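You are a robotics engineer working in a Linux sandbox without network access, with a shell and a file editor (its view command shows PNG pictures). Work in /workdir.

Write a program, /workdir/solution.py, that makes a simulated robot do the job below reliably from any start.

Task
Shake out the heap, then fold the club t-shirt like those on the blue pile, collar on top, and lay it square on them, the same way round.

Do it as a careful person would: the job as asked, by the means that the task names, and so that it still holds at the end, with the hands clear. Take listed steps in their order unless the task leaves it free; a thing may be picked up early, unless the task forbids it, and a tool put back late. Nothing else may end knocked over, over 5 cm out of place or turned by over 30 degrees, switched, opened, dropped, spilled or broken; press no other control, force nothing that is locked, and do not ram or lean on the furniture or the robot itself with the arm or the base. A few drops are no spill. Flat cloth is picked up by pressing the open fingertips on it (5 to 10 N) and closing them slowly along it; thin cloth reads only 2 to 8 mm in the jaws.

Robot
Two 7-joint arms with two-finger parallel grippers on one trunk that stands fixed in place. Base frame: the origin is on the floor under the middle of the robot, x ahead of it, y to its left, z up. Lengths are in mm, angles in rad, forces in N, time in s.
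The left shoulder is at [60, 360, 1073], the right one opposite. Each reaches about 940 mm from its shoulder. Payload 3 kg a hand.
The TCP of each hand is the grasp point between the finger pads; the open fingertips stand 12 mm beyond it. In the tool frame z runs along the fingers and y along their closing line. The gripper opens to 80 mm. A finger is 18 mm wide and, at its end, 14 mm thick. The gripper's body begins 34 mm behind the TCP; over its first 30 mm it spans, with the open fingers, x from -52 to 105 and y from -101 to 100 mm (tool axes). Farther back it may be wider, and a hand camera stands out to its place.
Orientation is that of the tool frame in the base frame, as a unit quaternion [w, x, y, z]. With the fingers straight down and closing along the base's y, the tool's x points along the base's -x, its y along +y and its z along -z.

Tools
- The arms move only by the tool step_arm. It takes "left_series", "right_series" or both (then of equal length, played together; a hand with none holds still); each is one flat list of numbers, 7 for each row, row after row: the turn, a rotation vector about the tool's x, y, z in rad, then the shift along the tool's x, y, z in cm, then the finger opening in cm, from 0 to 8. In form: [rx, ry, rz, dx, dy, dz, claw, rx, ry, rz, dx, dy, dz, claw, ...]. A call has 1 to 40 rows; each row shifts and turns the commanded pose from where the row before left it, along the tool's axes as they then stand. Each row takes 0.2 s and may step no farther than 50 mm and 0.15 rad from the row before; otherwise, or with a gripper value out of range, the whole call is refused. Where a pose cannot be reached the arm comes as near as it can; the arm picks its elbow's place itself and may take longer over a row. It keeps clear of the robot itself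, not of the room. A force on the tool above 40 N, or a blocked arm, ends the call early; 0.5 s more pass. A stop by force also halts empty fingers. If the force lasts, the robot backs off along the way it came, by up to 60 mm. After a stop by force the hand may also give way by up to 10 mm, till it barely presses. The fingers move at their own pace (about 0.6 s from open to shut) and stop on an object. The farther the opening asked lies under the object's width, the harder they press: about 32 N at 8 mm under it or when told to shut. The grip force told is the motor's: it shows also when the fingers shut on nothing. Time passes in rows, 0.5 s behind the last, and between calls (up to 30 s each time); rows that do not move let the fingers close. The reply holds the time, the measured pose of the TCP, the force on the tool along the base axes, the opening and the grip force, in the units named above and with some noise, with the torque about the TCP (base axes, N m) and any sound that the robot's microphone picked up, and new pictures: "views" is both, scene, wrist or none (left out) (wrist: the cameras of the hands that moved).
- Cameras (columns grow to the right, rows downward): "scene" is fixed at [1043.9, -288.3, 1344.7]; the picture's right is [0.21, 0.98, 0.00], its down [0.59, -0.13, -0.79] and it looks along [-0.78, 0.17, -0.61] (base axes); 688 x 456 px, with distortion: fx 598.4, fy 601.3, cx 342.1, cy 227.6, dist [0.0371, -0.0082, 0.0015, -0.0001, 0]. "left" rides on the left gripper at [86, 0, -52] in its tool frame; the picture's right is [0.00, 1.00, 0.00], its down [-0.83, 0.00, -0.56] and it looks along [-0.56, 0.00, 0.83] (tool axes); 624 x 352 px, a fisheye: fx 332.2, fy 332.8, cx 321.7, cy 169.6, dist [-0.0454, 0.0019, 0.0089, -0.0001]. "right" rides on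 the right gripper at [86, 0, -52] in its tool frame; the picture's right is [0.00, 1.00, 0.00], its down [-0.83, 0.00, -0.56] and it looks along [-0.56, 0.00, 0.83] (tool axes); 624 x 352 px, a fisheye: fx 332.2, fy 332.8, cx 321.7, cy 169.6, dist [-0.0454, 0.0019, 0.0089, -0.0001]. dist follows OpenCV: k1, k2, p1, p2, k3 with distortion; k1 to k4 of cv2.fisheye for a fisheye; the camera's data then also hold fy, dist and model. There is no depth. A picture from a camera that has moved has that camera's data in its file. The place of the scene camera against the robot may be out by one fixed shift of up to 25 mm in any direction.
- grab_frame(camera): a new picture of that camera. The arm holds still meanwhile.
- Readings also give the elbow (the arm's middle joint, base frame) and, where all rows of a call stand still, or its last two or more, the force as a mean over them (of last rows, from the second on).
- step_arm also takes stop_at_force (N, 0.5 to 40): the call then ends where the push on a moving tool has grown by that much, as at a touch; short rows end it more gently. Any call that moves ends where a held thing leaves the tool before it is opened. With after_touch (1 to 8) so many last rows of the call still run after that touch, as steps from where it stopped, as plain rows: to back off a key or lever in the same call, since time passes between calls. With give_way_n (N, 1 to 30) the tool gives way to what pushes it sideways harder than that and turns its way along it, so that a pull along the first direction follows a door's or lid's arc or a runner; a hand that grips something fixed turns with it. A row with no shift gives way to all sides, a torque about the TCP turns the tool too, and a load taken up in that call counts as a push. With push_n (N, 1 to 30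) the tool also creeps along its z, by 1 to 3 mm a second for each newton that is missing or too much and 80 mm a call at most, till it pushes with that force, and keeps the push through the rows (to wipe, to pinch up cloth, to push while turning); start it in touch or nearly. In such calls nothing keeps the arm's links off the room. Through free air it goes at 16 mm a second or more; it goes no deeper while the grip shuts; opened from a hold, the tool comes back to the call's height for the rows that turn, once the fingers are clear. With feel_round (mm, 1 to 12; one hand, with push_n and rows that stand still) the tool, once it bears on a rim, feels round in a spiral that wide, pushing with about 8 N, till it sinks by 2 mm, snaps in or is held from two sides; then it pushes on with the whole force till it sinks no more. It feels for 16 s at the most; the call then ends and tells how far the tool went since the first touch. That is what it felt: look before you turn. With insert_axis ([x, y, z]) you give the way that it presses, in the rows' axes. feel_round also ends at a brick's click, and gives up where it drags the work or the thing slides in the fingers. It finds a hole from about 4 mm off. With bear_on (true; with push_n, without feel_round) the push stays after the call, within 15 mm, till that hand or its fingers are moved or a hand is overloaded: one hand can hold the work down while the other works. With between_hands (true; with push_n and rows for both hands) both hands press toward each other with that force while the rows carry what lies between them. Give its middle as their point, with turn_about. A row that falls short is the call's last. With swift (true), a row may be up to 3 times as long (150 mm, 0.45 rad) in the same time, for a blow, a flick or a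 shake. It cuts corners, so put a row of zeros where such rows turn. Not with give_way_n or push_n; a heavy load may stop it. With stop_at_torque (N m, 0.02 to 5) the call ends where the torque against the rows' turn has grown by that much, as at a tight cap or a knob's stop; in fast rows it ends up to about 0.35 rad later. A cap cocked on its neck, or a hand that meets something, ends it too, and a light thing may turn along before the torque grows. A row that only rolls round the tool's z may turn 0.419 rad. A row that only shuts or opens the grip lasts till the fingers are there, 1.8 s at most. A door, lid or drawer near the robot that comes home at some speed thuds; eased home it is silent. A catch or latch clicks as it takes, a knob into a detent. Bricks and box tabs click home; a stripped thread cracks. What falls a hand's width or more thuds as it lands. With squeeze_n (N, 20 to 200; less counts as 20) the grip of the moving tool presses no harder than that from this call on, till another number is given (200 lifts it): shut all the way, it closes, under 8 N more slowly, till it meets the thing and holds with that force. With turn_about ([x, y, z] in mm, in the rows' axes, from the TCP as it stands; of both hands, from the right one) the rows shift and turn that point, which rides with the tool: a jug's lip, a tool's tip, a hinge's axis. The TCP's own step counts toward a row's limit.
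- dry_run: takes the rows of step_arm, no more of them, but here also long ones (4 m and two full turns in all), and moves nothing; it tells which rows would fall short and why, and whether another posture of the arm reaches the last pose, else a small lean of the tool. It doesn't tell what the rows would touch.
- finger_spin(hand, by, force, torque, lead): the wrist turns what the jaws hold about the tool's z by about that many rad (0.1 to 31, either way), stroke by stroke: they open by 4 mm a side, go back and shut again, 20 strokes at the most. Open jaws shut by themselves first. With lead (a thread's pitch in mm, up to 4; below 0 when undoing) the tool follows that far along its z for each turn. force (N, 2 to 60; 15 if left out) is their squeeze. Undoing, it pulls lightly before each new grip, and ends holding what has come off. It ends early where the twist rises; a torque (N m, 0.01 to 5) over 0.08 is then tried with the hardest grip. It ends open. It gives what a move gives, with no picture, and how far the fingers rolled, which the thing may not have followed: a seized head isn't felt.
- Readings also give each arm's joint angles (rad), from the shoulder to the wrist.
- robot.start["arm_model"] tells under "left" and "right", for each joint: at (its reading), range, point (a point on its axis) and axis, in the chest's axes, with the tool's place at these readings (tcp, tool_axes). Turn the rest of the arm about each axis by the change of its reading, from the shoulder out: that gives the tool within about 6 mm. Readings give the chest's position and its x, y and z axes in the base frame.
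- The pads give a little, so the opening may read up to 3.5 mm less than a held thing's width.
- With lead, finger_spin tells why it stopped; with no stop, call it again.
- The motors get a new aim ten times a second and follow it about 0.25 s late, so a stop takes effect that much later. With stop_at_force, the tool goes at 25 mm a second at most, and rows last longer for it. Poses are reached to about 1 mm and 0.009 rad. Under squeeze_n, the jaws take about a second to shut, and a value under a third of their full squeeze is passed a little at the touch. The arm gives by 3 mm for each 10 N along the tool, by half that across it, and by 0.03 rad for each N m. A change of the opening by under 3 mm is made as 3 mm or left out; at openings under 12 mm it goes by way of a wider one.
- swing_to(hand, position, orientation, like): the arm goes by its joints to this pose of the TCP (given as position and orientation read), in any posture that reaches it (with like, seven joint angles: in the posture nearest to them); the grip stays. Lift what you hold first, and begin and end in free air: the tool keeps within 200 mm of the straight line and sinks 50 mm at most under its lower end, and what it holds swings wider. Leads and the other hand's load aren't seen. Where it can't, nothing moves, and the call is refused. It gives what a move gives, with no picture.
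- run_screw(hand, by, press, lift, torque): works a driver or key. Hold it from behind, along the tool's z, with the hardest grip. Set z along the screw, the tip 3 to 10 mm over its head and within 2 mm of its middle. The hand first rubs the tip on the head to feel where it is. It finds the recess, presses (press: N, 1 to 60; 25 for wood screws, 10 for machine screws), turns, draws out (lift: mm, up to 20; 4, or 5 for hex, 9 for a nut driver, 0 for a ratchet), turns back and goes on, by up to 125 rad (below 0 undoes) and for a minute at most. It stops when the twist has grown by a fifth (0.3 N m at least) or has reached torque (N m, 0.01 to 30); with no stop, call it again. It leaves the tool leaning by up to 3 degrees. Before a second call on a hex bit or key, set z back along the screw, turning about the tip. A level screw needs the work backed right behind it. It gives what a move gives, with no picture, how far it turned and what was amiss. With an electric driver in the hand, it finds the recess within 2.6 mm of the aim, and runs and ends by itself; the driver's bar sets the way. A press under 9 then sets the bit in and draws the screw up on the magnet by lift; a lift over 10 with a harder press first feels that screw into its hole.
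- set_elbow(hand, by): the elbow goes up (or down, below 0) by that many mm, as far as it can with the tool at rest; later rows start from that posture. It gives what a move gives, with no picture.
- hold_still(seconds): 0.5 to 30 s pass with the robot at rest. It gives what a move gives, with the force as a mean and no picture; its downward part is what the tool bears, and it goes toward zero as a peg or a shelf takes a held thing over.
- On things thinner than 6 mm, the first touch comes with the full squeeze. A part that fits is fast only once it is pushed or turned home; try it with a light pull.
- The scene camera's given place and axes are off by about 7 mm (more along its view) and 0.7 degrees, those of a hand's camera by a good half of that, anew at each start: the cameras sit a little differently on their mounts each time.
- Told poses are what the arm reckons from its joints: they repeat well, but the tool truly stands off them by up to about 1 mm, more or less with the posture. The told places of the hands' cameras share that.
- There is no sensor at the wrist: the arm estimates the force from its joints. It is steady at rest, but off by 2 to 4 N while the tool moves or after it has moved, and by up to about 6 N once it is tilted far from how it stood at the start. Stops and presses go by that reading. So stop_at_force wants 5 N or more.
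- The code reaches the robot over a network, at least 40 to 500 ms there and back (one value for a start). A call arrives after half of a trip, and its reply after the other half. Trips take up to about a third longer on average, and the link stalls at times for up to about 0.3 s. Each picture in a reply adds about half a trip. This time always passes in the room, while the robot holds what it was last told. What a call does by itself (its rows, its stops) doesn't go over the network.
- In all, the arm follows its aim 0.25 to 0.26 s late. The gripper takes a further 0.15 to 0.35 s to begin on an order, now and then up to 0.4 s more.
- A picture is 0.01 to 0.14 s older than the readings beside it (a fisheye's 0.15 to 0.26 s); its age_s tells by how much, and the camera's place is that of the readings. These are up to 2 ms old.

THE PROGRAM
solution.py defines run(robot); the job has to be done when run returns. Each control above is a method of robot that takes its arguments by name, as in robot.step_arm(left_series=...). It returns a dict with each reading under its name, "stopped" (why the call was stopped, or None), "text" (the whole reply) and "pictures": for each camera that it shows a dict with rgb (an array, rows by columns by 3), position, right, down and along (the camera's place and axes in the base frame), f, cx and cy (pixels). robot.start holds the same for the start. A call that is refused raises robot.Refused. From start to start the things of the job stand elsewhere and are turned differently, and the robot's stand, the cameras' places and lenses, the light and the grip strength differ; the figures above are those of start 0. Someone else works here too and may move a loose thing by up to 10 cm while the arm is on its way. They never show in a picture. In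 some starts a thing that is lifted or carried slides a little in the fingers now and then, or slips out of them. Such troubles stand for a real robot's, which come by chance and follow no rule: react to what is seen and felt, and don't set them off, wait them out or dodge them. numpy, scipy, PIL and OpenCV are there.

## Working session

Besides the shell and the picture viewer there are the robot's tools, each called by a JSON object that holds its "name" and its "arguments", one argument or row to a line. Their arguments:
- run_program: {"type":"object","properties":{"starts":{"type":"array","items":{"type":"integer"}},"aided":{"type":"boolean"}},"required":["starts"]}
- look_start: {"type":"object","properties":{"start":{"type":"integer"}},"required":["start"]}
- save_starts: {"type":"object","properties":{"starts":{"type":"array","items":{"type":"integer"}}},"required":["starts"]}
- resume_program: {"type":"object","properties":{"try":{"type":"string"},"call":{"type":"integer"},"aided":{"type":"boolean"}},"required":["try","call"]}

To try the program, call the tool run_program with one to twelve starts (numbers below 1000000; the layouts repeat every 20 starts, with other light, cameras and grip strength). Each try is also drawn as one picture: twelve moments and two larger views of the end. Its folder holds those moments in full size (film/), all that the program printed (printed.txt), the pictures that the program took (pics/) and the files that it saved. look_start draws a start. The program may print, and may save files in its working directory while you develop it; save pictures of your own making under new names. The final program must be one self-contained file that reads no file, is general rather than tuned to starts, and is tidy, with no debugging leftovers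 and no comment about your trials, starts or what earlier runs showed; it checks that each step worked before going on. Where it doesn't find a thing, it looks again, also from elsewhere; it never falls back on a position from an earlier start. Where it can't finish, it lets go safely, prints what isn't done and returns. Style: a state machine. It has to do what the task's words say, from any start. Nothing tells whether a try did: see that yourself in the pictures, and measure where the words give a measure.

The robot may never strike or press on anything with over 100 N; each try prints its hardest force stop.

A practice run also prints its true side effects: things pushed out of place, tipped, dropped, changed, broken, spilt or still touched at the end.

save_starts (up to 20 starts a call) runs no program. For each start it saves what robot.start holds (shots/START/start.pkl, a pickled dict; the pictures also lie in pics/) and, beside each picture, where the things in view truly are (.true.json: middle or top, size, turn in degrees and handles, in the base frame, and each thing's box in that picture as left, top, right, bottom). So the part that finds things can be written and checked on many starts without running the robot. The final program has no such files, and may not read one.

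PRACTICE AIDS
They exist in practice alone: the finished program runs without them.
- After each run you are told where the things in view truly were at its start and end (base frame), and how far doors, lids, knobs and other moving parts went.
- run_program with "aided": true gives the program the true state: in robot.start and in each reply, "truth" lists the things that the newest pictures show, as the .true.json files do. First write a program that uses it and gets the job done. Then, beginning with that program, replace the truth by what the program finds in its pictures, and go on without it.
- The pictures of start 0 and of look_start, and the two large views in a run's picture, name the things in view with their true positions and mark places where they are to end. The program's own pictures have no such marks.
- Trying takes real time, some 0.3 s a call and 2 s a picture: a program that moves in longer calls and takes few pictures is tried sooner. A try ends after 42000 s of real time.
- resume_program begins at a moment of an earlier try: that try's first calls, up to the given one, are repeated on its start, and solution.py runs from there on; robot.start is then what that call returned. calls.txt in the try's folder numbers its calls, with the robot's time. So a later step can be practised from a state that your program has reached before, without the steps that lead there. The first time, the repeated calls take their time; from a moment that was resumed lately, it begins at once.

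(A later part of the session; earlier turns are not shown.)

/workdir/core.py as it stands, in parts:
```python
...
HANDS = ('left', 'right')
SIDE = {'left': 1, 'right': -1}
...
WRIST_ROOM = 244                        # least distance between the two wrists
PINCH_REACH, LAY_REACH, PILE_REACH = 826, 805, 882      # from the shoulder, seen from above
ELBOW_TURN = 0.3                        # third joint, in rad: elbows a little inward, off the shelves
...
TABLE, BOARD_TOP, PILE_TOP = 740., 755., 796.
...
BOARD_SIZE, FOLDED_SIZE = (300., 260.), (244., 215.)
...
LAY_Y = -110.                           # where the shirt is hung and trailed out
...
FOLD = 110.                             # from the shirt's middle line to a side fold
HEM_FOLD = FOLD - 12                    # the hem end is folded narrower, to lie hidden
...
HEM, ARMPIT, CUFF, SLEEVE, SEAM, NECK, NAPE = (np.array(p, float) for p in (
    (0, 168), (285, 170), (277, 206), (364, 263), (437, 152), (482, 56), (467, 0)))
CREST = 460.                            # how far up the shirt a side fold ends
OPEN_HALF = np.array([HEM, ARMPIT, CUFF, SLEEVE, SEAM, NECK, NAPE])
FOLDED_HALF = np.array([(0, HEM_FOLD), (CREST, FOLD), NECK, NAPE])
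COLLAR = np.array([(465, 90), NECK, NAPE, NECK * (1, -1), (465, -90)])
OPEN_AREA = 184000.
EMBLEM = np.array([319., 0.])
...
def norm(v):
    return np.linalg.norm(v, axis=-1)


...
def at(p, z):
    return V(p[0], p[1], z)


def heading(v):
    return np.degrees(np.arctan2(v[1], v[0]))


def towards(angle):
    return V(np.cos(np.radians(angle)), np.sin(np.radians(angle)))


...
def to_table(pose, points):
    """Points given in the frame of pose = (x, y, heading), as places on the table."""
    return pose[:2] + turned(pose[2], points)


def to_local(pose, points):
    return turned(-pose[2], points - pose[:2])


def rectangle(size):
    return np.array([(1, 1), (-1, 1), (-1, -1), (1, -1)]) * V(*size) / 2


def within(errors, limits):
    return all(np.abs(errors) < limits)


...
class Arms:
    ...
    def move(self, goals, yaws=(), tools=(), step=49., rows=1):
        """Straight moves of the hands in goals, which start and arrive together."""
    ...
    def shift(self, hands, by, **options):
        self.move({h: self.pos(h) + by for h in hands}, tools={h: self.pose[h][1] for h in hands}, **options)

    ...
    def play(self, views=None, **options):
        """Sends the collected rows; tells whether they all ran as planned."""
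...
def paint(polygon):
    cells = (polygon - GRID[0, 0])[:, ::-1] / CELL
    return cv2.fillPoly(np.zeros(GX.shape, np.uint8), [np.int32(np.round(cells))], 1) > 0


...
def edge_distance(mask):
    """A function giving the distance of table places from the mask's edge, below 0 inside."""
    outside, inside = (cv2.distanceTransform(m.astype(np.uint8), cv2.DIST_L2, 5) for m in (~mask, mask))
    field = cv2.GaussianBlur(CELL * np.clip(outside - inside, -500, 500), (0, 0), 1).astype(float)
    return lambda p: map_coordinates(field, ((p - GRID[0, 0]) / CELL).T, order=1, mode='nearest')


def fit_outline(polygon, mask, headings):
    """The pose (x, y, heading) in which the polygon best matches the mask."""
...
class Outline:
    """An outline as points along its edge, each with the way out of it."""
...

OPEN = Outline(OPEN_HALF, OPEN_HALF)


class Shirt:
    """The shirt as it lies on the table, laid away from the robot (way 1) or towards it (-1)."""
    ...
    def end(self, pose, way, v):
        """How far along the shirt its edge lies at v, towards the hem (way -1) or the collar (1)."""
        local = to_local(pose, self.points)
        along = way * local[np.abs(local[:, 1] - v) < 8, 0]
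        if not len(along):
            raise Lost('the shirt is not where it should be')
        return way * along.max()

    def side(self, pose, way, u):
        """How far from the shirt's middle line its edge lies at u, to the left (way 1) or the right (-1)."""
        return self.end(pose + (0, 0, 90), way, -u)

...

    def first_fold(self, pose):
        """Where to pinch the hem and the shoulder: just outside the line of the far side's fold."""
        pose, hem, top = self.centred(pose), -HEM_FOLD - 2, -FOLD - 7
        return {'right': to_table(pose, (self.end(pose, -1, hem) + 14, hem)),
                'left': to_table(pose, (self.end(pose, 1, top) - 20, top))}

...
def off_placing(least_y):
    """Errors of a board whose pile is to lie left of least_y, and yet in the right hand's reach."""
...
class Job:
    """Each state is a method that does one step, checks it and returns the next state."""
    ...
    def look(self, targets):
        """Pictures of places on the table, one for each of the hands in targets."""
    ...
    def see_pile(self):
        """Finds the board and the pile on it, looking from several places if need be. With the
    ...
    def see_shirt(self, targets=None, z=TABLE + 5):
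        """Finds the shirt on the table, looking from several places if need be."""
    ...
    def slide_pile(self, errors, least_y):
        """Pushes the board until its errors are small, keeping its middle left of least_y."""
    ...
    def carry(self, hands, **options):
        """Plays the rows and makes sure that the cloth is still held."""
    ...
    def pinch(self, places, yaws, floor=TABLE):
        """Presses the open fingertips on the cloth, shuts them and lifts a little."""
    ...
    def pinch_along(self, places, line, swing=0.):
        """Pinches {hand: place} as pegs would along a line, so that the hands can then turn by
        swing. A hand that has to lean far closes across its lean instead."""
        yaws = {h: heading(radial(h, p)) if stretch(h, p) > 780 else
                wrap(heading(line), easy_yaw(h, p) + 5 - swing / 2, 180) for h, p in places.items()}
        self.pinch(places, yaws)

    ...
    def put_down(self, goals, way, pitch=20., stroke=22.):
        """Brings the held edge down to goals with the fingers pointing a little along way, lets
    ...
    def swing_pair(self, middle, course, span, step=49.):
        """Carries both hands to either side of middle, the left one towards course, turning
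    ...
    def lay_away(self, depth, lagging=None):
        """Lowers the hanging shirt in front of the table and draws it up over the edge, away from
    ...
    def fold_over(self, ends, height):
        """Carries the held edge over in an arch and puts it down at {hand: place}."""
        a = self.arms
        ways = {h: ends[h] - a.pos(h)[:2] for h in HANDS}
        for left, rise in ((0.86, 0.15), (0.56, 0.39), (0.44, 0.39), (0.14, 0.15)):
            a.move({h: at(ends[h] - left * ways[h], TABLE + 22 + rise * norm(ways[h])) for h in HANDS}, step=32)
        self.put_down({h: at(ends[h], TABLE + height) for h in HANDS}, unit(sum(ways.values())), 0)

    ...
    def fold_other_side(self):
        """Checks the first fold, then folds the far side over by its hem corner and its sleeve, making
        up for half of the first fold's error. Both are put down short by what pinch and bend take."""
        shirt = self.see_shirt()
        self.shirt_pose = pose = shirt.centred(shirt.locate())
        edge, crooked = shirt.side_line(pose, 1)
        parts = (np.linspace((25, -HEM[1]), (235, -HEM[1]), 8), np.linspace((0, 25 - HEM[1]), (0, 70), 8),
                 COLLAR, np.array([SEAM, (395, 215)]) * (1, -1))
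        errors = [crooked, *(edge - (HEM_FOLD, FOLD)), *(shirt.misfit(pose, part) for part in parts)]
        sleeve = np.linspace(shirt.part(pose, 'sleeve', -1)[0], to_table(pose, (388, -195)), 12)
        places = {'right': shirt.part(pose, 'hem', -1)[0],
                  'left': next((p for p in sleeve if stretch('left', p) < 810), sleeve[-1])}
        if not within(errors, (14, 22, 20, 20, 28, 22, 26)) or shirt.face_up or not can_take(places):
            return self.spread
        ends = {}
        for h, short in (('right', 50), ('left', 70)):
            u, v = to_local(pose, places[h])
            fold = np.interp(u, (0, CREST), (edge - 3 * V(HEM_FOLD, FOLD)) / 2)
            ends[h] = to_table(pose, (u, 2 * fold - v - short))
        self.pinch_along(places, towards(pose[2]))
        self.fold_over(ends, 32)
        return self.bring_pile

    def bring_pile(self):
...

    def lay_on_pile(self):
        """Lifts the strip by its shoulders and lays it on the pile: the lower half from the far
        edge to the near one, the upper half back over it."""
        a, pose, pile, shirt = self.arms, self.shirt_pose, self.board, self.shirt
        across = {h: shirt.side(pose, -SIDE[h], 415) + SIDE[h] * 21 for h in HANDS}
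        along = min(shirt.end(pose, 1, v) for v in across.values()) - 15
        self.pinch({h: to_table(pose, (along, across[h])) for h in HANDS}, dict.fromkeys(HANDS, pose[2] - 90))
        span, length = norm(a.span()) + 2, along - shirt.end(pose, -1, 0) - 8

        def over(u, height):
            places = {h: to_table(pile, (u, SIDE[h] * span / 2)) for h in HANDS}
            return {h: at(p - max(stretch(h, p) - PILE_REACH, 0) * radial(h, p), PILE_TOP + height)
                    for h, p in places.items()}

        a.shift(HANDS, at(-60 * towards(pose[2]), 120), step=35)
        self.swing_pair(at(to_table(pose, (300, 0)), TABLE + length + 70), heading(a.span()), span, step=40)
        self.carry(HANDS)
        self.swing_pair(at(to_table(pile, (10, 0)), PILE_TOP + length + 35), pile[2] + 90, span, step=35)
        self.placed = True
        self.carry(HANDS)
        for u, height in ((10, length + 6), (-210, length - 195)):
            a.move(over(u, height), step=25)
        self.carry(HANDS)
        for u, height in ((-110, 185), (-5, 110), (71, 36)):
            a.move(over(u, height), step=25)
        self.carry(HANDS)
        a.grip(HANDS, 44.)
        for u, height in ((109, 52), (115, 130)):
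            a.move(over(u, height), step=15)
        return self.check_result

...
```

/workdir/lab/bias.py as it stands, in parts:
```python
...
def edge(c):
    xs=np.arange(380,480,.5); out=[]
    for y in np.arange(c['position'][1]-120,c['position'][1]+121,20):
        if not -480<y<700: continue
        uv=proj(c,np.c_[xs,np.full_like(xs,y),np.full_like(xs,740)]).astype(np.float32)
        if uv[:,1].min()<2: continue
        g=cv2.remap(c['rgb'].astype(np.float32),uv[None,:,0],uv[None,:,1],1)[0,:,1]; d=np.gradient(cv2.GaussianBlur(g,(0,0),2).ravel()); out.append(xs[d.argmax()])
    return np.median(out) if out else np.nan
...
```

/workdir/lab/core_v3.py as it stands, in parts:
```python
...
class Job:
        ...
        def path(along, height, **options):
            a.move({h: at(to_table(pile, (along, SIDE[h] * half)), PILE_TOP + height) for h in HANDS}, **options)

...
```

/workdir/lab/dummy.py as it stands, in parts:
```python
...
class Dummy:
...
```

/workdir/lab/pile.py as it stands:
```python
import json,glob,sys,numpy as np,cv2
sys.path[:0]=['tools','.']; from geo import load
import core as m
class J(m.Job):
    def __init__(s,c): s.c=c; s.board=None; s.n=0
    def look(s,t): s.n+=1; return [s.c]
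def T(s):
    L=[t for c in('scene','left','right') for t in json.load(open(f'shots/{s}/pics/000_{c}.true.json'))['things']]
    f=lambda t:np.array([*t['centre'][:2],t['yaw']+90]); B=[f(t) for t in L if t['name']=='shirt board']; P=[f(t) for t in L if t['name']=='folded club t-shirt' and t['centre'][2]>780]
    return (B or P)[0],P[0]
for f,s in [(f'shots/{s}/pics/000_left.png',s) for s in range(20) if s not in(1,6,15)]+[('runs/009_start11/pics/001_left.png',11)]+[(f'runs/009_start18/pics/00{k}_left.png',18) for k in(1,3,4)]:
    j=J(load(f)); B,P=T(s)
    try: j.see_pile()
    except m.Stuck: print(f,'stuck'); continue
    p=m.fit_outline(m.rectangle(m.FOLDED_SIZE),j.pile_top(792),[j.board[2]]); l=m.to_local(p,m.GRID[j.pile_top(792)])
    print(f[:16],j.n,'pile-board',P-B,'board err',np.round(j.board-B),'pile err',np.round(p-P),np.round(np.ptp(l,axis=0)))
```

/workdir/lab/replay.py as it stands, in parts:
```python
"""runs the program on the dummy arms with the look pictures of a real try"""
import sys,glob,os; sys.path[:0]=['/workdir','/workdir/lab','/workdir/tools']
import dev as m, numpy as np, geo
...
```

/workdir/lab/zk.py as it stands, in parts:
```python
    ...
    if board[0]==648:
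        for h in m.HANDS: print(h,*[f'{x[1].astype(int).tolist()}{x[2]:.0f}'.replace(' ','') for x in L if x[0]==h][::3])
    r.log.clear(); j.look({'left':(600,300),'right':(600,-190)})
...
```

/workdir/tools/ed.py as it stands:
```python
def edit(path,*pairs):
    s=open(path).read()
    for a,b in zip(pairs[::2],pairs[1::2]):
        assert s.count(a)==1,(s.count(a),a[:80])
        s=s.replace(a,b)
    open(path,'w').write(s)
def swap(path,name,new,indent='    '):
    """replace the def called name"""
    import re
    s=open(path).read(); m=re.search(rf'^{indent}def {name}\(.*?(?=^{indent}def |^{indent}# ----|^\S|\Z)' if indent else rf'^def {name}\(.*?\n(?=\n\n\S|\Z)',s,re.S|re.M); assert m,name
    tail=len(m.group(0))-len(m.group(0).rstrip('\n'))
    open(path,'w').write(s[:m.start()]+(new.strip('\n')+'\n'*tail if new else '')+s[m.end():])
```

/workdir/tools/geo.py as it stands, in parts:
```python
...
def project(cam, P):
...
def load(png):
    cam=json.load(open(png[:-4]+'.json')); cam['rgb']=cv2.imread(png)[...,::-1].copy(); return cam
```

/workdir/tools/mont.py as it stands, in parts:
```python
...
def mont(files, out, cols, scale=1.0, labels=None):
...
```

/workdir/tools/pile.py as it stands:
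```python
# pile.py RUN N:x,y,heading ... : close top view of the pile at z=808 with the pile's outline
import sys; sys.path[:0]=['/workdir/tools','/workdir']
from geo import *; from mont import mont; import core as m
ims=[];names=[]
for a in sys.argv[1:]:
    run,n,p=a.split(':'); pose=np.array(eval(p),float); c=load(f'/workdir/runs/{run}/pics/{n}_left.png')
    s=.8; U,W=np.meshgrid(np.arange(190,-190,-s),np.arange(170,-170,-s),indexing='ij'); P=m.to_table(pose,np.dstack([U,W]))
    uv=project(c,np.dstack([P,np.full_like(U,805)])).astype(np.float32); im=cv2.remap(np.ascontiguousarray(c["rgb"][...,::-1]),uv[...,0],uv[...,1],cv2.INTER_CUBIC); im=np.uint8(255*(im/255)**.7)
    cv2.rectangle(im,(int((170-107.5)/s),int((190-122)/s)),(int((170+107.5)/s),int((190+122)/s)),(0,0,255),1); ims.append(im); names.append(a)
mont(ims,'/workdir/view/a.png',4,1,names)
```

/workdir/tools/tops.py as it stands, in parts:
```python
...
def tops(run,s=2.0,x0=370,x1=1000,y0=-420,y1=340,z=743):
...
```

```bash
cd /workdir; grep -E '==|Trying|check|holds|fit|stopped|force|reach' runs/023_start104/printed.txt | cut -c1-230; ls runs/023_start104/pics | grep left.png | tr '\n' ' '; echo; ls runs/023_start101/pics | grep left.png | tr '\n' ' '
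```

```text
== clear_table -> shake_out t33 r98
== shake_out -> take_tip t59 r479
== take_tip -> trail_out t70 r614
== trail_out -> stretch_ends t82 r829
 #23 hang n16 100+0.4 l[481,156,1129]e10 g4.0 q0.4,0.1,1.2 r[482,-375,1130]e10 g4.5 q0.2,0.1,1.2 in row 15 (left hand): the force on the tool changed by as muc
== stretch_ends -> spread t107 r1431
  fit [ 951. -274.  140.] down share 0.58
  holds [84,sleeve,True,right] [121,shoulder,False,right] [131,shoulder,True,right] [154,sleeve,False,right] [{r:[779,-358],l:[517,-227]}]
 #29 hang n14 127+-0.3 l[479,113,1275]e21 g3.1 q0.5,0.1,1.6 r[479,-224,1276]e20 g3.8 q0.1,0.0,1.6 in row 10 (left hand): the force on the tool changed by as muc
== spread -> spread t136 r1958
  fit [ 655. -318.   98.] up share 0.68
  check lies_open False [19, 145, 3, 3, 4, 8] (22, 28, 20, 22, 45, 40)
  holds [120,shoulder,False,right] [130,shoulder,True,right] [175,shoulder,False,right] [255,shoulder,True,right] [{r:[807,-215],l:[737,117]}]
 #36 hang n11 154+-0.2 l[680,73,1197]e17 g3.1 q0.4,-0.2,1.6 r[681,-290,1195]e20 g4.5 q0.0,-0.0,1.5 in row 7 (left hand): the force on the tool changed by as much
== spread -> spread t163 r2410
  fit [ 604. -347.   94.] down share 0.78
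  holds [41,shoulder,False,right] [121,shoulder,True,right] [152,shoulder,False,right] [153,hem,True,left] [{r:[738,-304],l:[718,81]}]
== spread -> spread t187 r2807
  fit [ 579. -325.   90.] up share 0.79
  check lies_open True [5, 7, 9, 2, 12, 0] (22, 28, 20, 22, 45, 40)
== spread -> fold_first_side t195 r2867
== fold_first_side -> fold_other_side t208 r3075
  fit [ 540. -390.   90.] down share 0.72
  check fold_other_side True [2, 0, -15, 11, 11, 5, 4] (14, 22, 20, 20, 28, 22, 26)
== fold_other_side -> bring_pile t225 r3315
  check bring_pile True [1, 16] (24, 34)
 #58 push n10 244+-0.5 l[635,537,755]e118 g79.9 q0.1,0.5,0.7 in row 5 (left hand): the force on the tool passed its limit a
== bring_pile -> lay_on_pile t264 r3487
== lay_on_pile -> check_result t288 r4025
  check check_result True [10, 14, 5, -6, 12] (22, 22, 24, 25, 14)
== check_result -> return_pile t297 r4130
  check return_pile True [1, 1, 0] (1.6, 1.6, 2)
== return_pile -> None t317 r4237
000_left.png 001_left.png 005_left.png 009_left.png 012_left.png 013_left.png 021_left.png 039_left.png 048_left.png 057_left.png 066_left.png 072_left.png 077_left.png 079_left.png 084_left.png 089_left.png 096_left.png 100_left.png 103_left.png 
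000_left.png 001_left.png 005_left.png 009_left.png 017_left.png 035_left.png 044_left.png 052_left.png 061_left.png 069_left.png 080_left.png 084_left.png 090_left.png 093_left.png 099_left.png 106_left.png 112_left.png 114_left.png 115_left.png 118_left.png 123_left.png 137_left.png 145_left.png 153_left.png 160_left.png 168_left.png 177_left.png 181_left.png 185_left.png 188_left.png 193_left.png 200_left.png 205_left.png 208_left.png 210_left.png 
```

```bash
cd /workdir; grep -n 'board' runs/023_start101/printed.txt | head -8; python3 tools/pile.py 023_start101:099:583,288,-1 023_start101:200:583,288,-1 023_start104:096:665,299,-5 023_start104:103:668,155,-13
```

```text
3:  board [651. 131.  26.] []
8:  board [577. 399.   6.] []
99:  board [577. 399.   6.] []
104:  board [583. 293.  -1.] []
119:  board [583. 294.  -1.] []
123:  board [585. 391.  -1.] []
219:  board [586. 390.  -1.] []
224:  board [583. 288.  -1.] []
```

View /workdir/view/a.png

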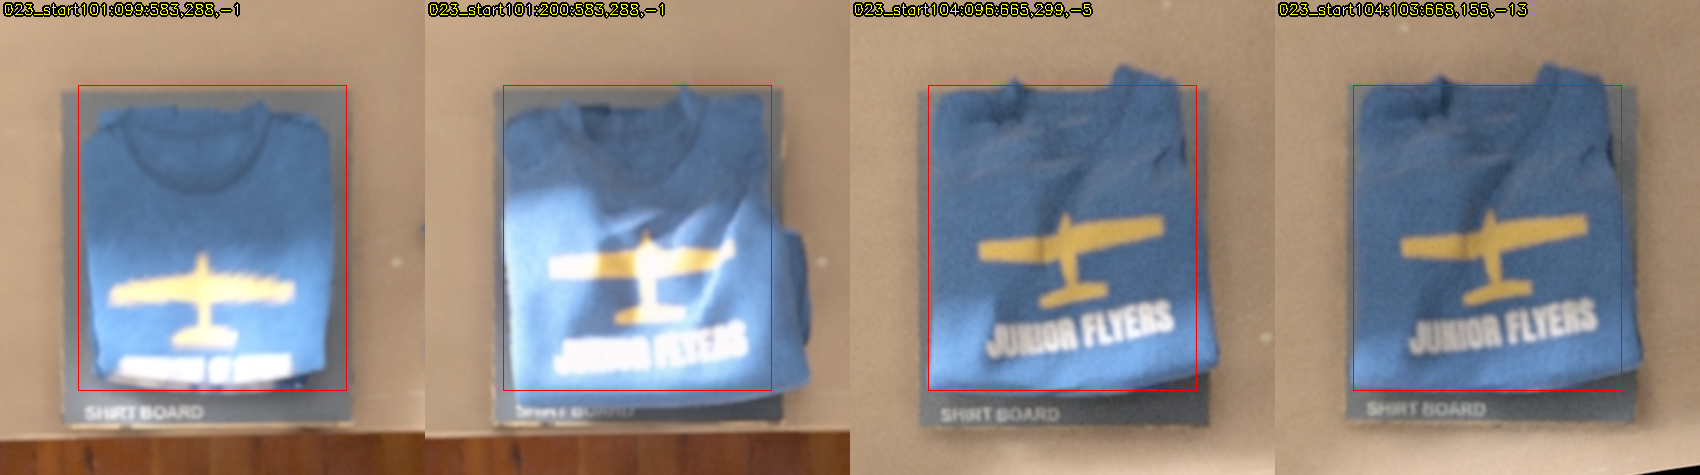

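View /workdir/runs/023_start104/film.png

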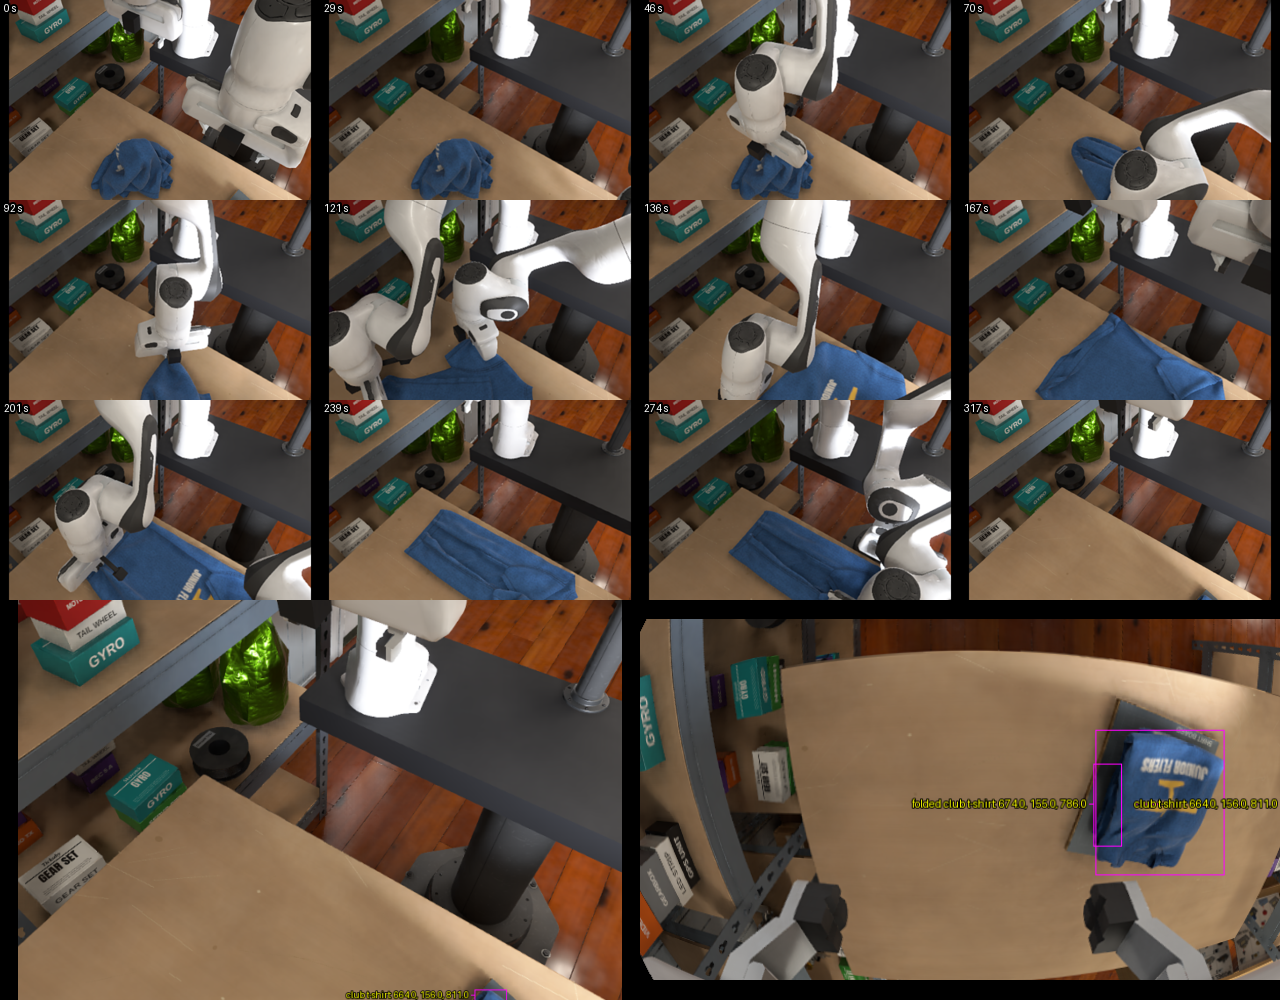

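```bash
cd /workdir; python3 tools/pile.py 023_start101:112:583,293,-1; cp view/a.png view/p.png; python3 - <<'E'
import sys; sys.path[:0]=['tools','.']
from tops import *
T=[]
for r,ns in (('runs/023_start101',('084','090','181','185')),('runs/023_start104',('072','077')),('runs/021_start42',('064','069','071'))):
    for n,im in tops(r,1.5,400,850,-440,130):
        if n in ns: T.append((r[-3:]+' '+n,im))
p=cv2.imread('view/p.png')
print([t[0] for t in T]); mont([t[1] for t in T],'view/a.png',4,1,[t[0] for t in T])
a=cv2.imread('view/a.png'); p=p[:,:425]; h=a.shape[0]; p=np.pad(p,((0,max(h-p.shape[0],0)),(0,0),(0,0)))[:h]; cv2.imwrite('view/a.png',np.hstack([a,p]))
E
sed -n 84,118p runs/023_start101/printed.txt | cut -c1-150; ls runs/023_start101/film
```

```text
['101 084', '101 090', '101 181', '101 185', '104 072', '104 077']
 #56 put_down n30 248+0.6 l[471,52,764]e1 g3.4 q0.5,-0.2,0.8 r[470,-374,765]e2 g3.9 q-0.1,0.1,0.7 
== fold_first_side -> fold_other_side t248 r3839
 #57 look n17 252+1.4 l[541,29,1212]e2 g80.1 q0.6,0.0,1.7 r[540,-230,1212]e0 g79.8 q-0.0,0.0,1.6 
  swing left [0.26 0.2  0.35 1.44 0.04 1.67 0.61]
  swing right [ 0.1  -0.08  0.14  1.77  0.06  1.64  0.24]
  fit [ 549. -389.   90.] down share 0.72
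  check fold_other_side True [3, 2, -14, 7, 7, 5, 5] (14, 22, 20, 20, 28, 22, 26)
 #60 pinch n17 262+3.4 l[771,-21,775]e1 g3.6 q0.2,-0.3,0.7 r[699,-371,774]e1 g3.4 q-0.1,0.1,0.6 
 #61 put_down n8 264+0.6 l[618,-21,771]e2 g3.6 q0.3,-0.3,0.7 r[642,-371,772]e1 g3.4 q-0.1,0.1,0.5 
== fold_other_side -> bring_pile t264 r4017
 #62 look n17 269+1.1 l[539,30,1212]e1 g80.1 q0.3,0.0,1.7 r[540,-230,1212]e1 g80.1 q0.0,0.0,1.6 
  swing right [ 0.01 -0.08  0.22  1.76  0.06  1.65  0.23]
  check bring_pile True [-1, 18] (24, 34)
 #64 look n9 272+0.8 l[490,399,1213]e1 g80.1 q-0.0,-0.0,1.6 r[510,-190,1213]e0 g80.1 q0.3,0.1,1.6 
  swing left [-0.32 -0.28  0.2   1.98  0.03  1.63 -0.13]
  board [577. 399.   6.] []
 #66 push n20 279+0.8 l[587,464,829]e1 g80.1 q0.2,0.5,0.7 r[399,-370,1120]e1 g80.1 q0.1,0.0,1.3 
 #67 push n2 283+3.8 l[578,555,829]e2 g80.1 q0.1,0.4,0.8 
 #68 push n10 285+0.6 l[600,450,829]e2 g80.1 q0.2,0.4,0.7 
 #69 look n15 289+0.6 l[490,291,1212]e1 g80.1 q0.4,0.1,1.6 r[510,-190,1213]e1 g80.1 q0.3,0.1,1.6 
  board [583. 293.  -1.] []
== bring_pile -> lay_on_pile t289 r4123
 #70 pinch n18 295+2.2 l[640,54,774]e1 g2.3 q0.3,-0.4,0.7 r[479,54,776]e2 g4.7 q-0.3,-1.1,0.2 
 #71 lay_on_pi n13 298+0.7 l[647,-88,1239]e1 g2.3 q0.5,-0.2,1.3 r[482,-88,1239]e1 g4.7 q-0.2,-0.7,0.9 
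 #72 lay_on_pi n15 302+1.4 l[594,375,1260]e2 g2.3 q0.1,0.0,1.6 r[594,209,1260]e2 g4.4 q-0.4,0.3,1.1 
 #73 lay_on_pi n14 307+1.3 l[374,378,1030]e1 g2.3 q0.1,0.1,1.0 r[375,213,1029]e3 g4.2 q-0.3,0.4,0.6 
 #74 lay_on_pi n16 311+0.8 l[654,375,832]e1 g2.3 q0.1,-0.1,0.6 r[656,210,832]e3 g4.2 q-0.2,0.6,0.6 
== lay_on_pile -> check_result t311 r4586
 #75 look n25 318+2.0 l[493,294,1213]e1 g79.8 q0.2,0.1,1.6 r[509,-191,1212]e1 g80.1 q-0.8,-0.1,1.6 
  swing right [ 0.14 -0.14  0.18  1.83  0.08  1.63  0.31]
  check check_result False [17, 39, 0, -13, 1] (22, 22, 24, 25, 14)
== check_result -> take_back t320 r4685
 #77 pinch n22 332+7.2 l[400,449,1120]e1 g79.8 q-0.0,-0.0,1.2 r[526,259,832]e3 g2.3 q0.3,-0.3,1.1 
 #78 take_back n29 338+0.7 r[609,-310,790]e1 g2.3 q0.1,-0.2,0.4 
 #79 look n12 342+1.0 l[493,292,1213]e1 g79.8 q0.2,0.1,1.6 r[510,-190,1212]e1 g80.1 q0.3,0.1,1.6 
00_0s.png
01_27s.png
02_63s.png
03_88s.png
04_122s.png
05_158s.png
06_226s.png
07_283s.png
08_359s.png
09_452s.png
10_599s.png
11_731s.png
```

View /workdir/view/a.png

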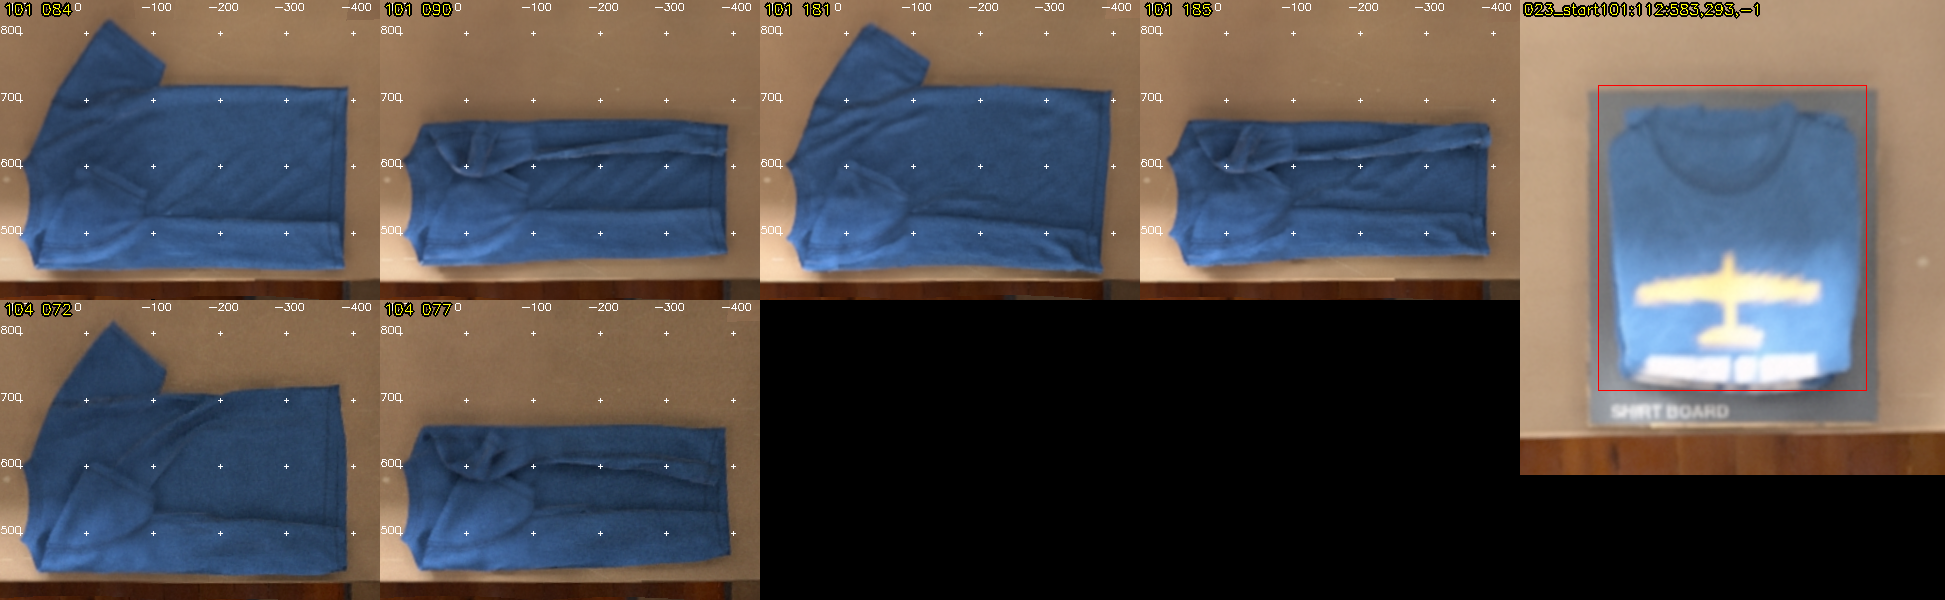

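```bash
cd /workdir; python3 - <<'E'
import sys; sys.path[:0]=['tools','.']
from geo import *; from mont import mont; import core as m
ims=[];names=[]
for run,n,pose in (('023_start101','106',(583,293,-1)),('023_start101','200',(583,288,-1)),('023_start104','096',(665,299,-5)),('022_start42','087',(599,287,0))):
    pose=np.array(pose,float); c=load(f'runs/{run}/pics/{n}_left.png')
    s=.8; U,W=np.meshgrid(np.arange(190,-190,-s),np.arange(170,-170,-s),indexing='ij'); P=m.to_table(pose,np.dstack([U,W]))
    uv=project(c,np.dstack([P,np.full_like(U,812)])).astype(np.float32); im=cv2.remap(np.ascontiguousarray(c["rgb"][...,::-1]),uv[...,0],uv[...,1],cv2.INTER_CUBIC)
    cv2.rectangle(im,(int((170-107.5)/s),int((190-122)/s)),(int((170+107.5)/s),int((190+122)/s)),(0,0,255),1); ims.append(im); names.append(run+n)
for run,n in (('023_start101','106'),('023_start101','200'),('023_start104','096'),('022_start42','087')):
    c=load(f'runs/{run}/pics/{n}_right.png'); u,v=project(c,np.array([600.,290,800])).astype(int)
    im=np.ascontiguousarray(c['rgb'][...,::-1]); im=np.pad(im,((100,100),(100,100),(0,0)))[v+100-79:v+100+79,u+100-71:u+100+71]
    ims.append(cv2.resize(im[::-1,::-1],(425,475),interpolation=cv2.INTER_CUBIC)); names.append('right '+n)
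mont(ims,'view/a.png',4,1,names)
E
```

```text
(no output)
```

View /workdir/view/a.png

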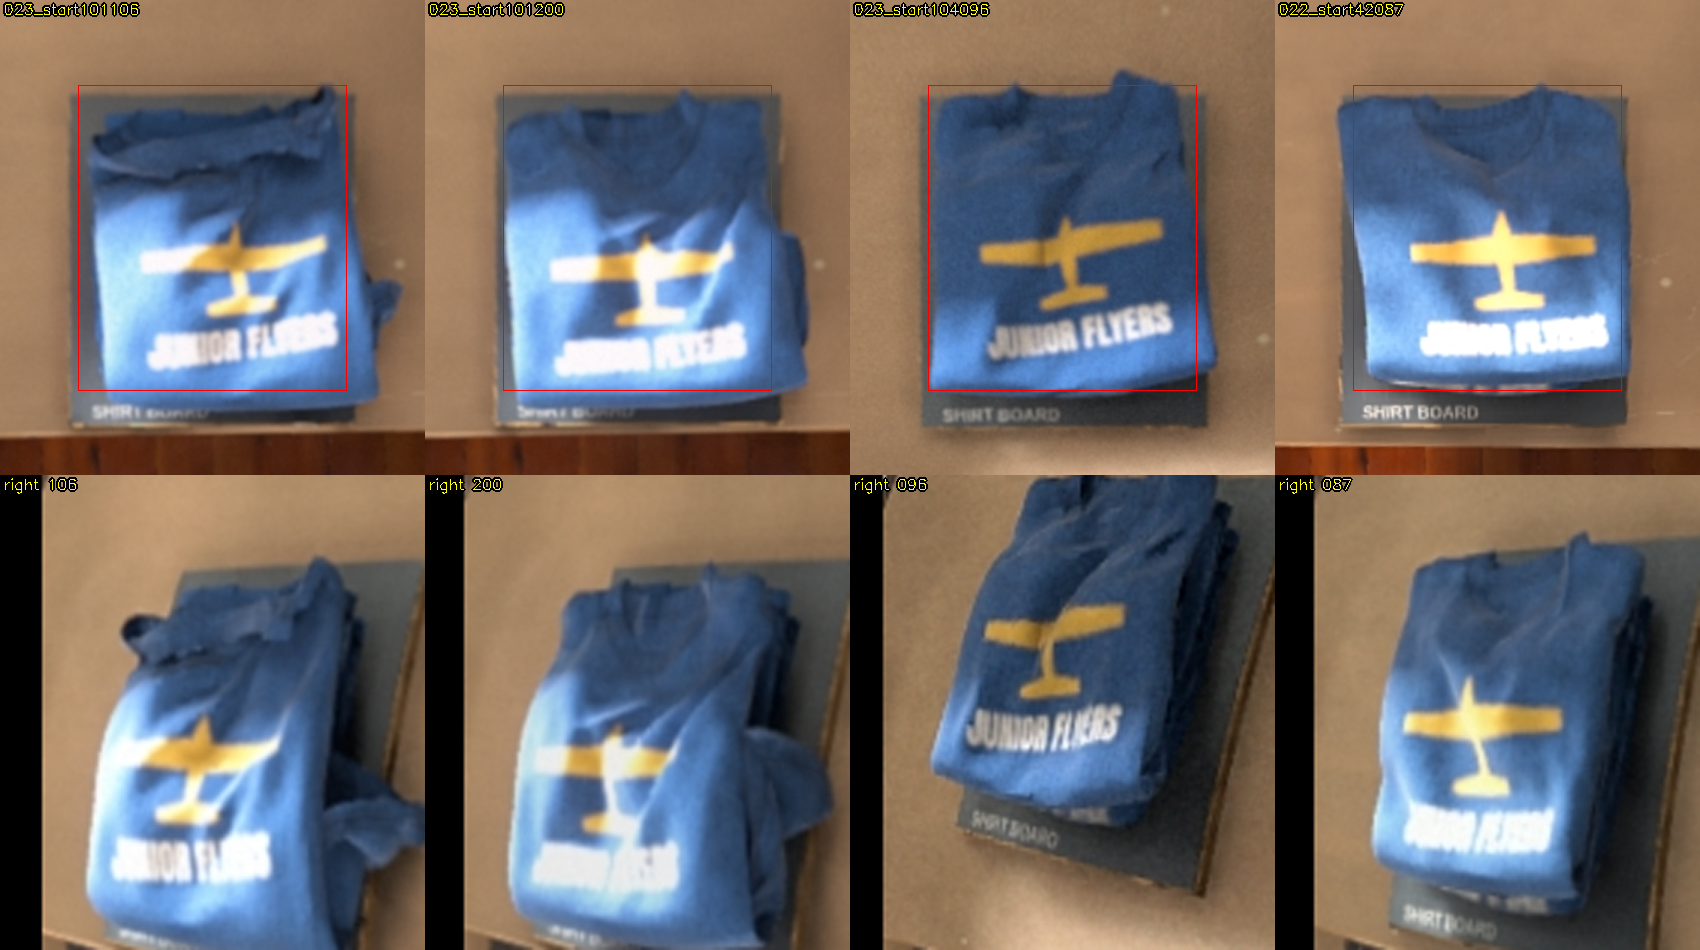

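```bash
cd /workdir; cp core.py lab/core_v12_zlay.py; python3 - <<'E'
import sys; sys.path.insert(0,'tools')
from ed import *
edit('core.py',
"""        self.fold_over(ends, 32)
        return self.bring_pile
""","""        self.fold_over(ends, 32)
        return self.turn_over
""",
"""FOLDED_HALF = np.array([(0, HEM_FOLD), (CREST, FOLD), NECK, NAPE])
""","""FOLDED_HALF = np.array([(0, HEM_FOLD), (CREST, FOLD), NECK, NAPE])
WAIST = 217.                            # how far up the shirt it is folded across
""",
"""OPEN = Outline(OPEN_HALF, OPEN_HALF)
""","""OPEN = Outline(OPEN_HALF, OPEN_HALF)
STRIP = Outline(FOLDED_HALF, FOLDED_HALF)
""",
"""    def first_fold(self, pose):
""","""    def off_strip(self, pose, up_to):
        \"\"\"How far the shirt sticks out of the folded strip's outline, and how far it falls short of it.\"\"\"
        beyond = edge_distance(paint(to_table(pose, STRIP.polygon)))(self.points).max()
        return beyond, self.distance(to_table(pose, STRIP.edge[STRIP.edge[:, 0] < up_to])).max()

    def first_fold(self, pose):
""")
swap('core.py','bring_pile','''
    def turn_over(self):
        """Checks the folded strip, lifts it by its shoulders and lays it face up, away from the robot."""
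        a, shirt = self.arms, self.see_shirt(z=TABLE + 7)
        pose = fit_outline(STRIP.polygon, shirt.mask, self.shirt_pose[2] + V(-8, 0, 8))
        if not within(shirt.off_strip(pose, np.inf), (24, 34)):
            return self.spread
        across = {h: shirt.side(pose, -SIDE[h], 415) + SIDE[h] * 21 for h in HANDS}
        along = min(shirt.end(pose, 1, v) for v in across.values()) - 15
        self.pinch_along({h: to_table(pose, (along, across[h])) for h in HANDS}, towards(pose[2] - 90), 180 - pose[2])
        span = norm(a.span()) + 2
        a.shift(HANDS, at(-60 * towards(pose[2]), 120), step=35)
        self.swing_pair(at(to_table(pose, (280, 0)), TABLE + 500), heading(a.span()), span, step=40)
        self.swing_pair(V(450, LAY_Y, TABLE + 500), 90, span, step=35)
        self.carry(HANDS)
        self.lay_away(450)
        return self.bring_pile

    def bring_pile(self):
        """Checks the turned strip, then slides the board to where both hands reach over the pile."""
        shirt = self.see_shirt(z=TABLE + 8)
        if not shirt.face_up:
            return self.spread
        pose = fit_outline(STRIP.polygon, shirt.mask, range(-24, 25, 8))
        ahead, aside = to_local(pose, shirt.emblem) - EMBLEM
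        self.shirt_pose = pose = V(*to_table(pose, (ahead, 0)), pose[2])
        if not within((*shirt.off_strip(pose, 390), aside), (24, 24, 20)):
            return self.spread
        self.see_pile()
        least_y = shirt.points[:, 1].max() + 90
        self.slide_pile(off_placing(least_y), least_y + FOLDED_SIZE[1] / 2)
        return self.lay_on_pile
''')
swap('core.py','lay_on_pile','''
    def lay_on_pile(self):
        """Lifts the strip across its middle, so that it hangs in two halves, and trails it onto the
        pile from the far edge to the near one, which brings the collar on top."""
        a, pose, pile = self.arms, self.shirt_pose, self.board
        self.pinch({h: to_table(pose, (WAIST, self.shirt.side(pose, SIDE[h], WAIST) - SIDE[h] * 19)) for h in HANDS},
                   {h: pose[2] - SIDE[h] * 90 for h in HANDS})
        span = norm(a.span()) + 3

        def over(u, height):
            return {h: at(to_table(pile, (u, SIDE[h] * span / 2)), PILE_TOP + height) for h in HANDS}

        a.shift(HANDS, at(130 * towards(pose[2]), 200), step=30)
        self.swing_pair(at(to_table(pose, (WAIST + 160, 0)), PILE_TOP + 310), heading(a.span()), span, step=35)
        self.carry(HANDS)
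        self.swing_pair(at(to_table(pile, (130, 0)), PILE_TOP + 310), pile[2] + 90, span, step=35)
        self.placed = True
        self.carry(HANDS)
        for u, height in ((130, 250), (-45, 75)):
            a.move(over(u, height), step=25)
        self.put_down(over(-96, 28), -towards(pile[2]))
        return self.check_result
''')
edit('core.py',"PINCH_REACH, LAY_REACH, PILE_REACH = 826, 805, 882 ","PINCH_REACH, LAY_REACH = 826, 805")
E
cat > lab/vk.py <<'E'
import sys,types; sys.path[:0]=['/workdir','/workdir/lab']
import core as m, numpy as np
from dummy import Dummy
V=m.V
def fake(pose,up):
    mask=m.paint(m.to_table(pose,m.STRIP.polygon))&m.ON_TABLE; y=m.paint(m.to_table(pose,m.rectangle((30,100))+m.EMBLEM))&up
    return m.Shirt(mask,types.SimpleNamespace(yellow=y))
for board in [(648,240,-9),(605,230,0),(640,260,-16),(566,230,0),(660,240,5),(599,287,0)]:
    r=Dummy(); j=m.Job(r); a=j.arms; j.board=V(*board); j.shirt_pose=V(558,-390,90)
    S=[fake(V(558,-390,90),False),fake(V(330,-110,2),True)]
    def see(**k): j.look({'left':(630,30),'right':(630,-230)}); j.shirt=S.pop(0); r.log.clear(); return j.shirt
    j.see_shirt=see; j.see_pile=lambda: j.look({'left':board[:2],'right':(600,-190)}); j.slide_pile=lambda *a: None
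    row=a.row; L=[]
    def row2(h,p,R): row(h,p,R); L.append((h,p.round(),np.degrees(np.arccos(-R[2,2].clip(-1,1))).round()))
    a.row=row2
    s=j.turn_over(); a.play()
    if board[0]==648: print(s.__name__,*r.log,a.yaw, np.round(r.H['right'].q,1), np.round(r.H['left'].q,1))
    s=j.bring_pile(); r.log.clear(); L.clear(); j.lay_on_pile(); a.play()
    print(board,s.__name__,*r.log, 'q', np.round(r.H['right'].q,1), np.round(r.H['left'].q,1),'lean',max(x[2] for x in L))
    if board[0]==648:
        for h in m.HANDS: print(h,*[f'{x[1].astype(int).tolist()}{x[2]:.0f}'.replace(' ','') for x in L if x[0]==h][::3])
E
python3 lab/vk.py
```

```text
bring_pile [n32 cl28@23 LOW744] [n28 cl22@21 Y-619] [n21 cl22@20 Y-649 LOW762] [n5 cl21@3 LOW762] {'left': np.float64(-90.0), 'right': np.float64(90.0)} [ 0.7  0.8 -0.5  1.6  0.8  0.5 -1.8] [ 0.6  1.  -0.1  1.2  0.2  0.5 -1.2]
(648, 240, -9) lay_on_pile [n20 cl23@18 LOW761] [n12 cl22@10] [n10 cl22@3] [n16 cl22@12] [n5 cl24@2] q [ 0.5  0.6  0.3  1.7  0.4  0.9 -1. ] [ 0.1  0.2 -0.   2.2 -0.   1.1 -1.7] lean 34.0
left [556,222,1185]10 [553,169,1103]7 [550,116,1021]5 [546,63,939]2 [544,12,859]3 [544,-17,766]14 [544,-17,754]14 [577,-16,826]14 [625,-14,901]14 [674,-12,976]14 [696,-11,1073]14 [721,53,1106]11 [747,148,1106]5 [773,242,1106]1 [790,305,1086]0 [773,308,1028]0 [721,316,976]0 [669,325,924]0 [617,333,871]0 [567,341,824]20 [545,344,830]20
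right [513,-194,1185]10 [523,-204,1103]7 [533,-215,1020]5 [543,-225,938]2 [550,-216,858]1 [550,-187,765]7 [550,-187,753]7 [582,-186,825]7 [631,-184,900]7 [680,-183,975]7 [702,-183,1073]6 [721,-120,1106]9 [736,-25,1106]15 [752,70,1106]25 [763,134,1086]32 [746,137,1028]26 [694,145,976]21 [642,153,924]20 [590,161,871]20 [540,169,824]29 [518,173,830]29
(605, 230, 0) lay_on_pile [n20 cl23@18 LOW761] [n12 cl22@10] [n10 cl22@4] [n16 cl21@3] [n5 cl25@0] q [ 0.5  0.5  0.3  1.8  0.4  0.9 -1.1] [ 0.1  0.1  0.   2.4  0.1  1.  -1.6] lean 28.0
(640, 260, -16) lay_on_pile [n20 cl23@18 LOW761] [n12 cl22@10] [n10 cl22@4] [n16 cl22@7] [n5 cl24@2] q [ 0.6  0.7  0.3  1.6  0.4  0.8 -0.8] [ 0.   0.2 -0.   2.2 -0.1  1.1 -1.8] lean 30.0
(566, 230, 0) lay_on_pile [n20 cl23@18 LOW761] [n12 cl22@10] [n10 cl22@9] [n16 cl22@2] [n5 cl25@0] q [ 0.6  0.5  0.3  1.9  0.5  0.9 -1.1] [ 0.1 -0.  -0.   2.5  0.1  1.  -1.6] lean 28.0
(660, 240, 5) lay_on_pile [n20 cl23@18 LOW761] [n12 cl22@10] [n12 cl22@3] [n17 cl23@13] [n5 cl22@3] q [ 0.5  0.7  0.2  1.4  0.3  1.1 -1.1] [ 0.   0.2  0.   2.2  0.1  1.1 -1.5] lean 56.0
(599, 287, 0) lay_on_pile [n20 cl23@18 LOW761] [n12 cl22@10] [n11 cl23@4] [n16 cl22@9] [n5 cl24@2] q [ 0.6  0.6  0.3  1.6  0.4  0.9 -1.1] [-0.   0.   0.   2.4 -0.   1.  -1.6] lean 40.0
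```

```bash
cd /workdir; sed -n 1,60p sim/kin.py | cut -c1-220
```

```text
import numpy as np, pickle
from scipy.spatial.transform import Rotation as Rot
MODEL=pickle.load(open('/workdir/shots/0/start.pkl','rb'))['arm_model']; CHEST=np.array([0,0,1073.])
def rodr(a,t):
    K=np.array([[0,-a[2],a[1]],[a[2],0,-a[0]],[-a[1],a[0],0]]); return np.eye(3)+np.sin(t)*K+(1-np.cos(t))*K@K
class Arm:
    def __init__(s,h):
        m=MODEL[h]; s.at=np.array(m['at']); s.P=np.array(m['point'])+CHEST; s.ax=np.array(m['axis']); s.ax/=np.linalg.norm(s.ax,axis=1)[:,None]
        s.tcp=np.array(m['tcp'])+CHEST; s.R0=Rot.from_matrix(np.array(m['tool_axes']).T).as_matrix(); s.lo,s.hi=np.array(m['range']).T
    def fk(s,q):
        R=np.eye(3); t=np.zeros(3); P=np.empty((7,3)); A=np.empty((7,3))
        for i in range(7):
            P[i]=R@s.P[i]+t; A[i]=R@s.ax[i]; Q=rodr(A[i],q[i]-s.at[i]); R=Q@R; t=Q@(t-P[i])+P[i]
        return R@s.tcp+t,R@s.R0,P,A
    def ik(s,q,p,R,n=25):
        q=np.array(q,float)
        for it in range(n):
            p0,R0,P,A=s.fk(q); e=np.r_[(p-p0)/300,Rot.from_matrix(R@R0.T).as_rotvec()]
            if np.abs(e).max()<5e-4 and it: break
            J=np.r_[np.cross(A,p0-P).T/300,A.T]; w=np.clip(np.minimum(q-s.lo,s.hi-q)/.25,.05,1); Jw=J*w
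            Ji=w[:,None]*(Jw.T@np.linalg.inv(Jw@Jw.T+2e-3*np.eye(6))); g=np.zeros(7)
            if it==0: g[2]=-.08*q[2]; g+=.5*(np.maximum(s.lo+.3-q,0)-np.maximum(q-s.hi+.3,0))
            dq=Ji@e+g-Ji@(J@g); q=np.clip(q+dq*min(1,.3/np.abs(dq).max()),s.lo,s.hi); q[3]=max(q[3],.5)
        p0,R0,P,A=s.fk(q); return q,np.linalg.norm(p-p0),Rot.from_matrix(R@R0.T).magnitude()
    def balls(s,q):
        p,R,P,A=s.fk(q); B=[]
        for a,b,r in((P[0],P[2],65),(P[2],P[3],65),(P[3],P[4],60),(P[4],P[6]-R[:,2]*0,55),(p-R[:,2]*280,p-R[:,2]*120,50)):
            B+=[np.r_[a+(b-a)*u,r] for u in np.linspace(0,1,6)]
        B+=[np.r_[p+R@[0,y,-66],34] for y in(-68,-34,0,34,68)]+[np.r_[p+R@[80,0,-58],28],np.r_[p+R@[45,0,-66],30],np.r_[p+R@[0,0,-12],22]]
        return np.array(B)
ARMS={h:Arm(h) for h in('left','right')}
def clearance(ql,qr):
    a,b=ARMS['left'].balls(ql),ARMS['right'].balls(qr); w=[p-200*R[:,2] for p,R,_,_ in(ARMS['left'].fk(ql),ARMS['right'].fk(qr))]
    return min((np.linalg.norm(a[:,None,:3]-b[None,:,:3],axis=2)-a[:,3,None]-b[:,3]).min(),np.linalg.norm(w[0]-w[1])-220)
```

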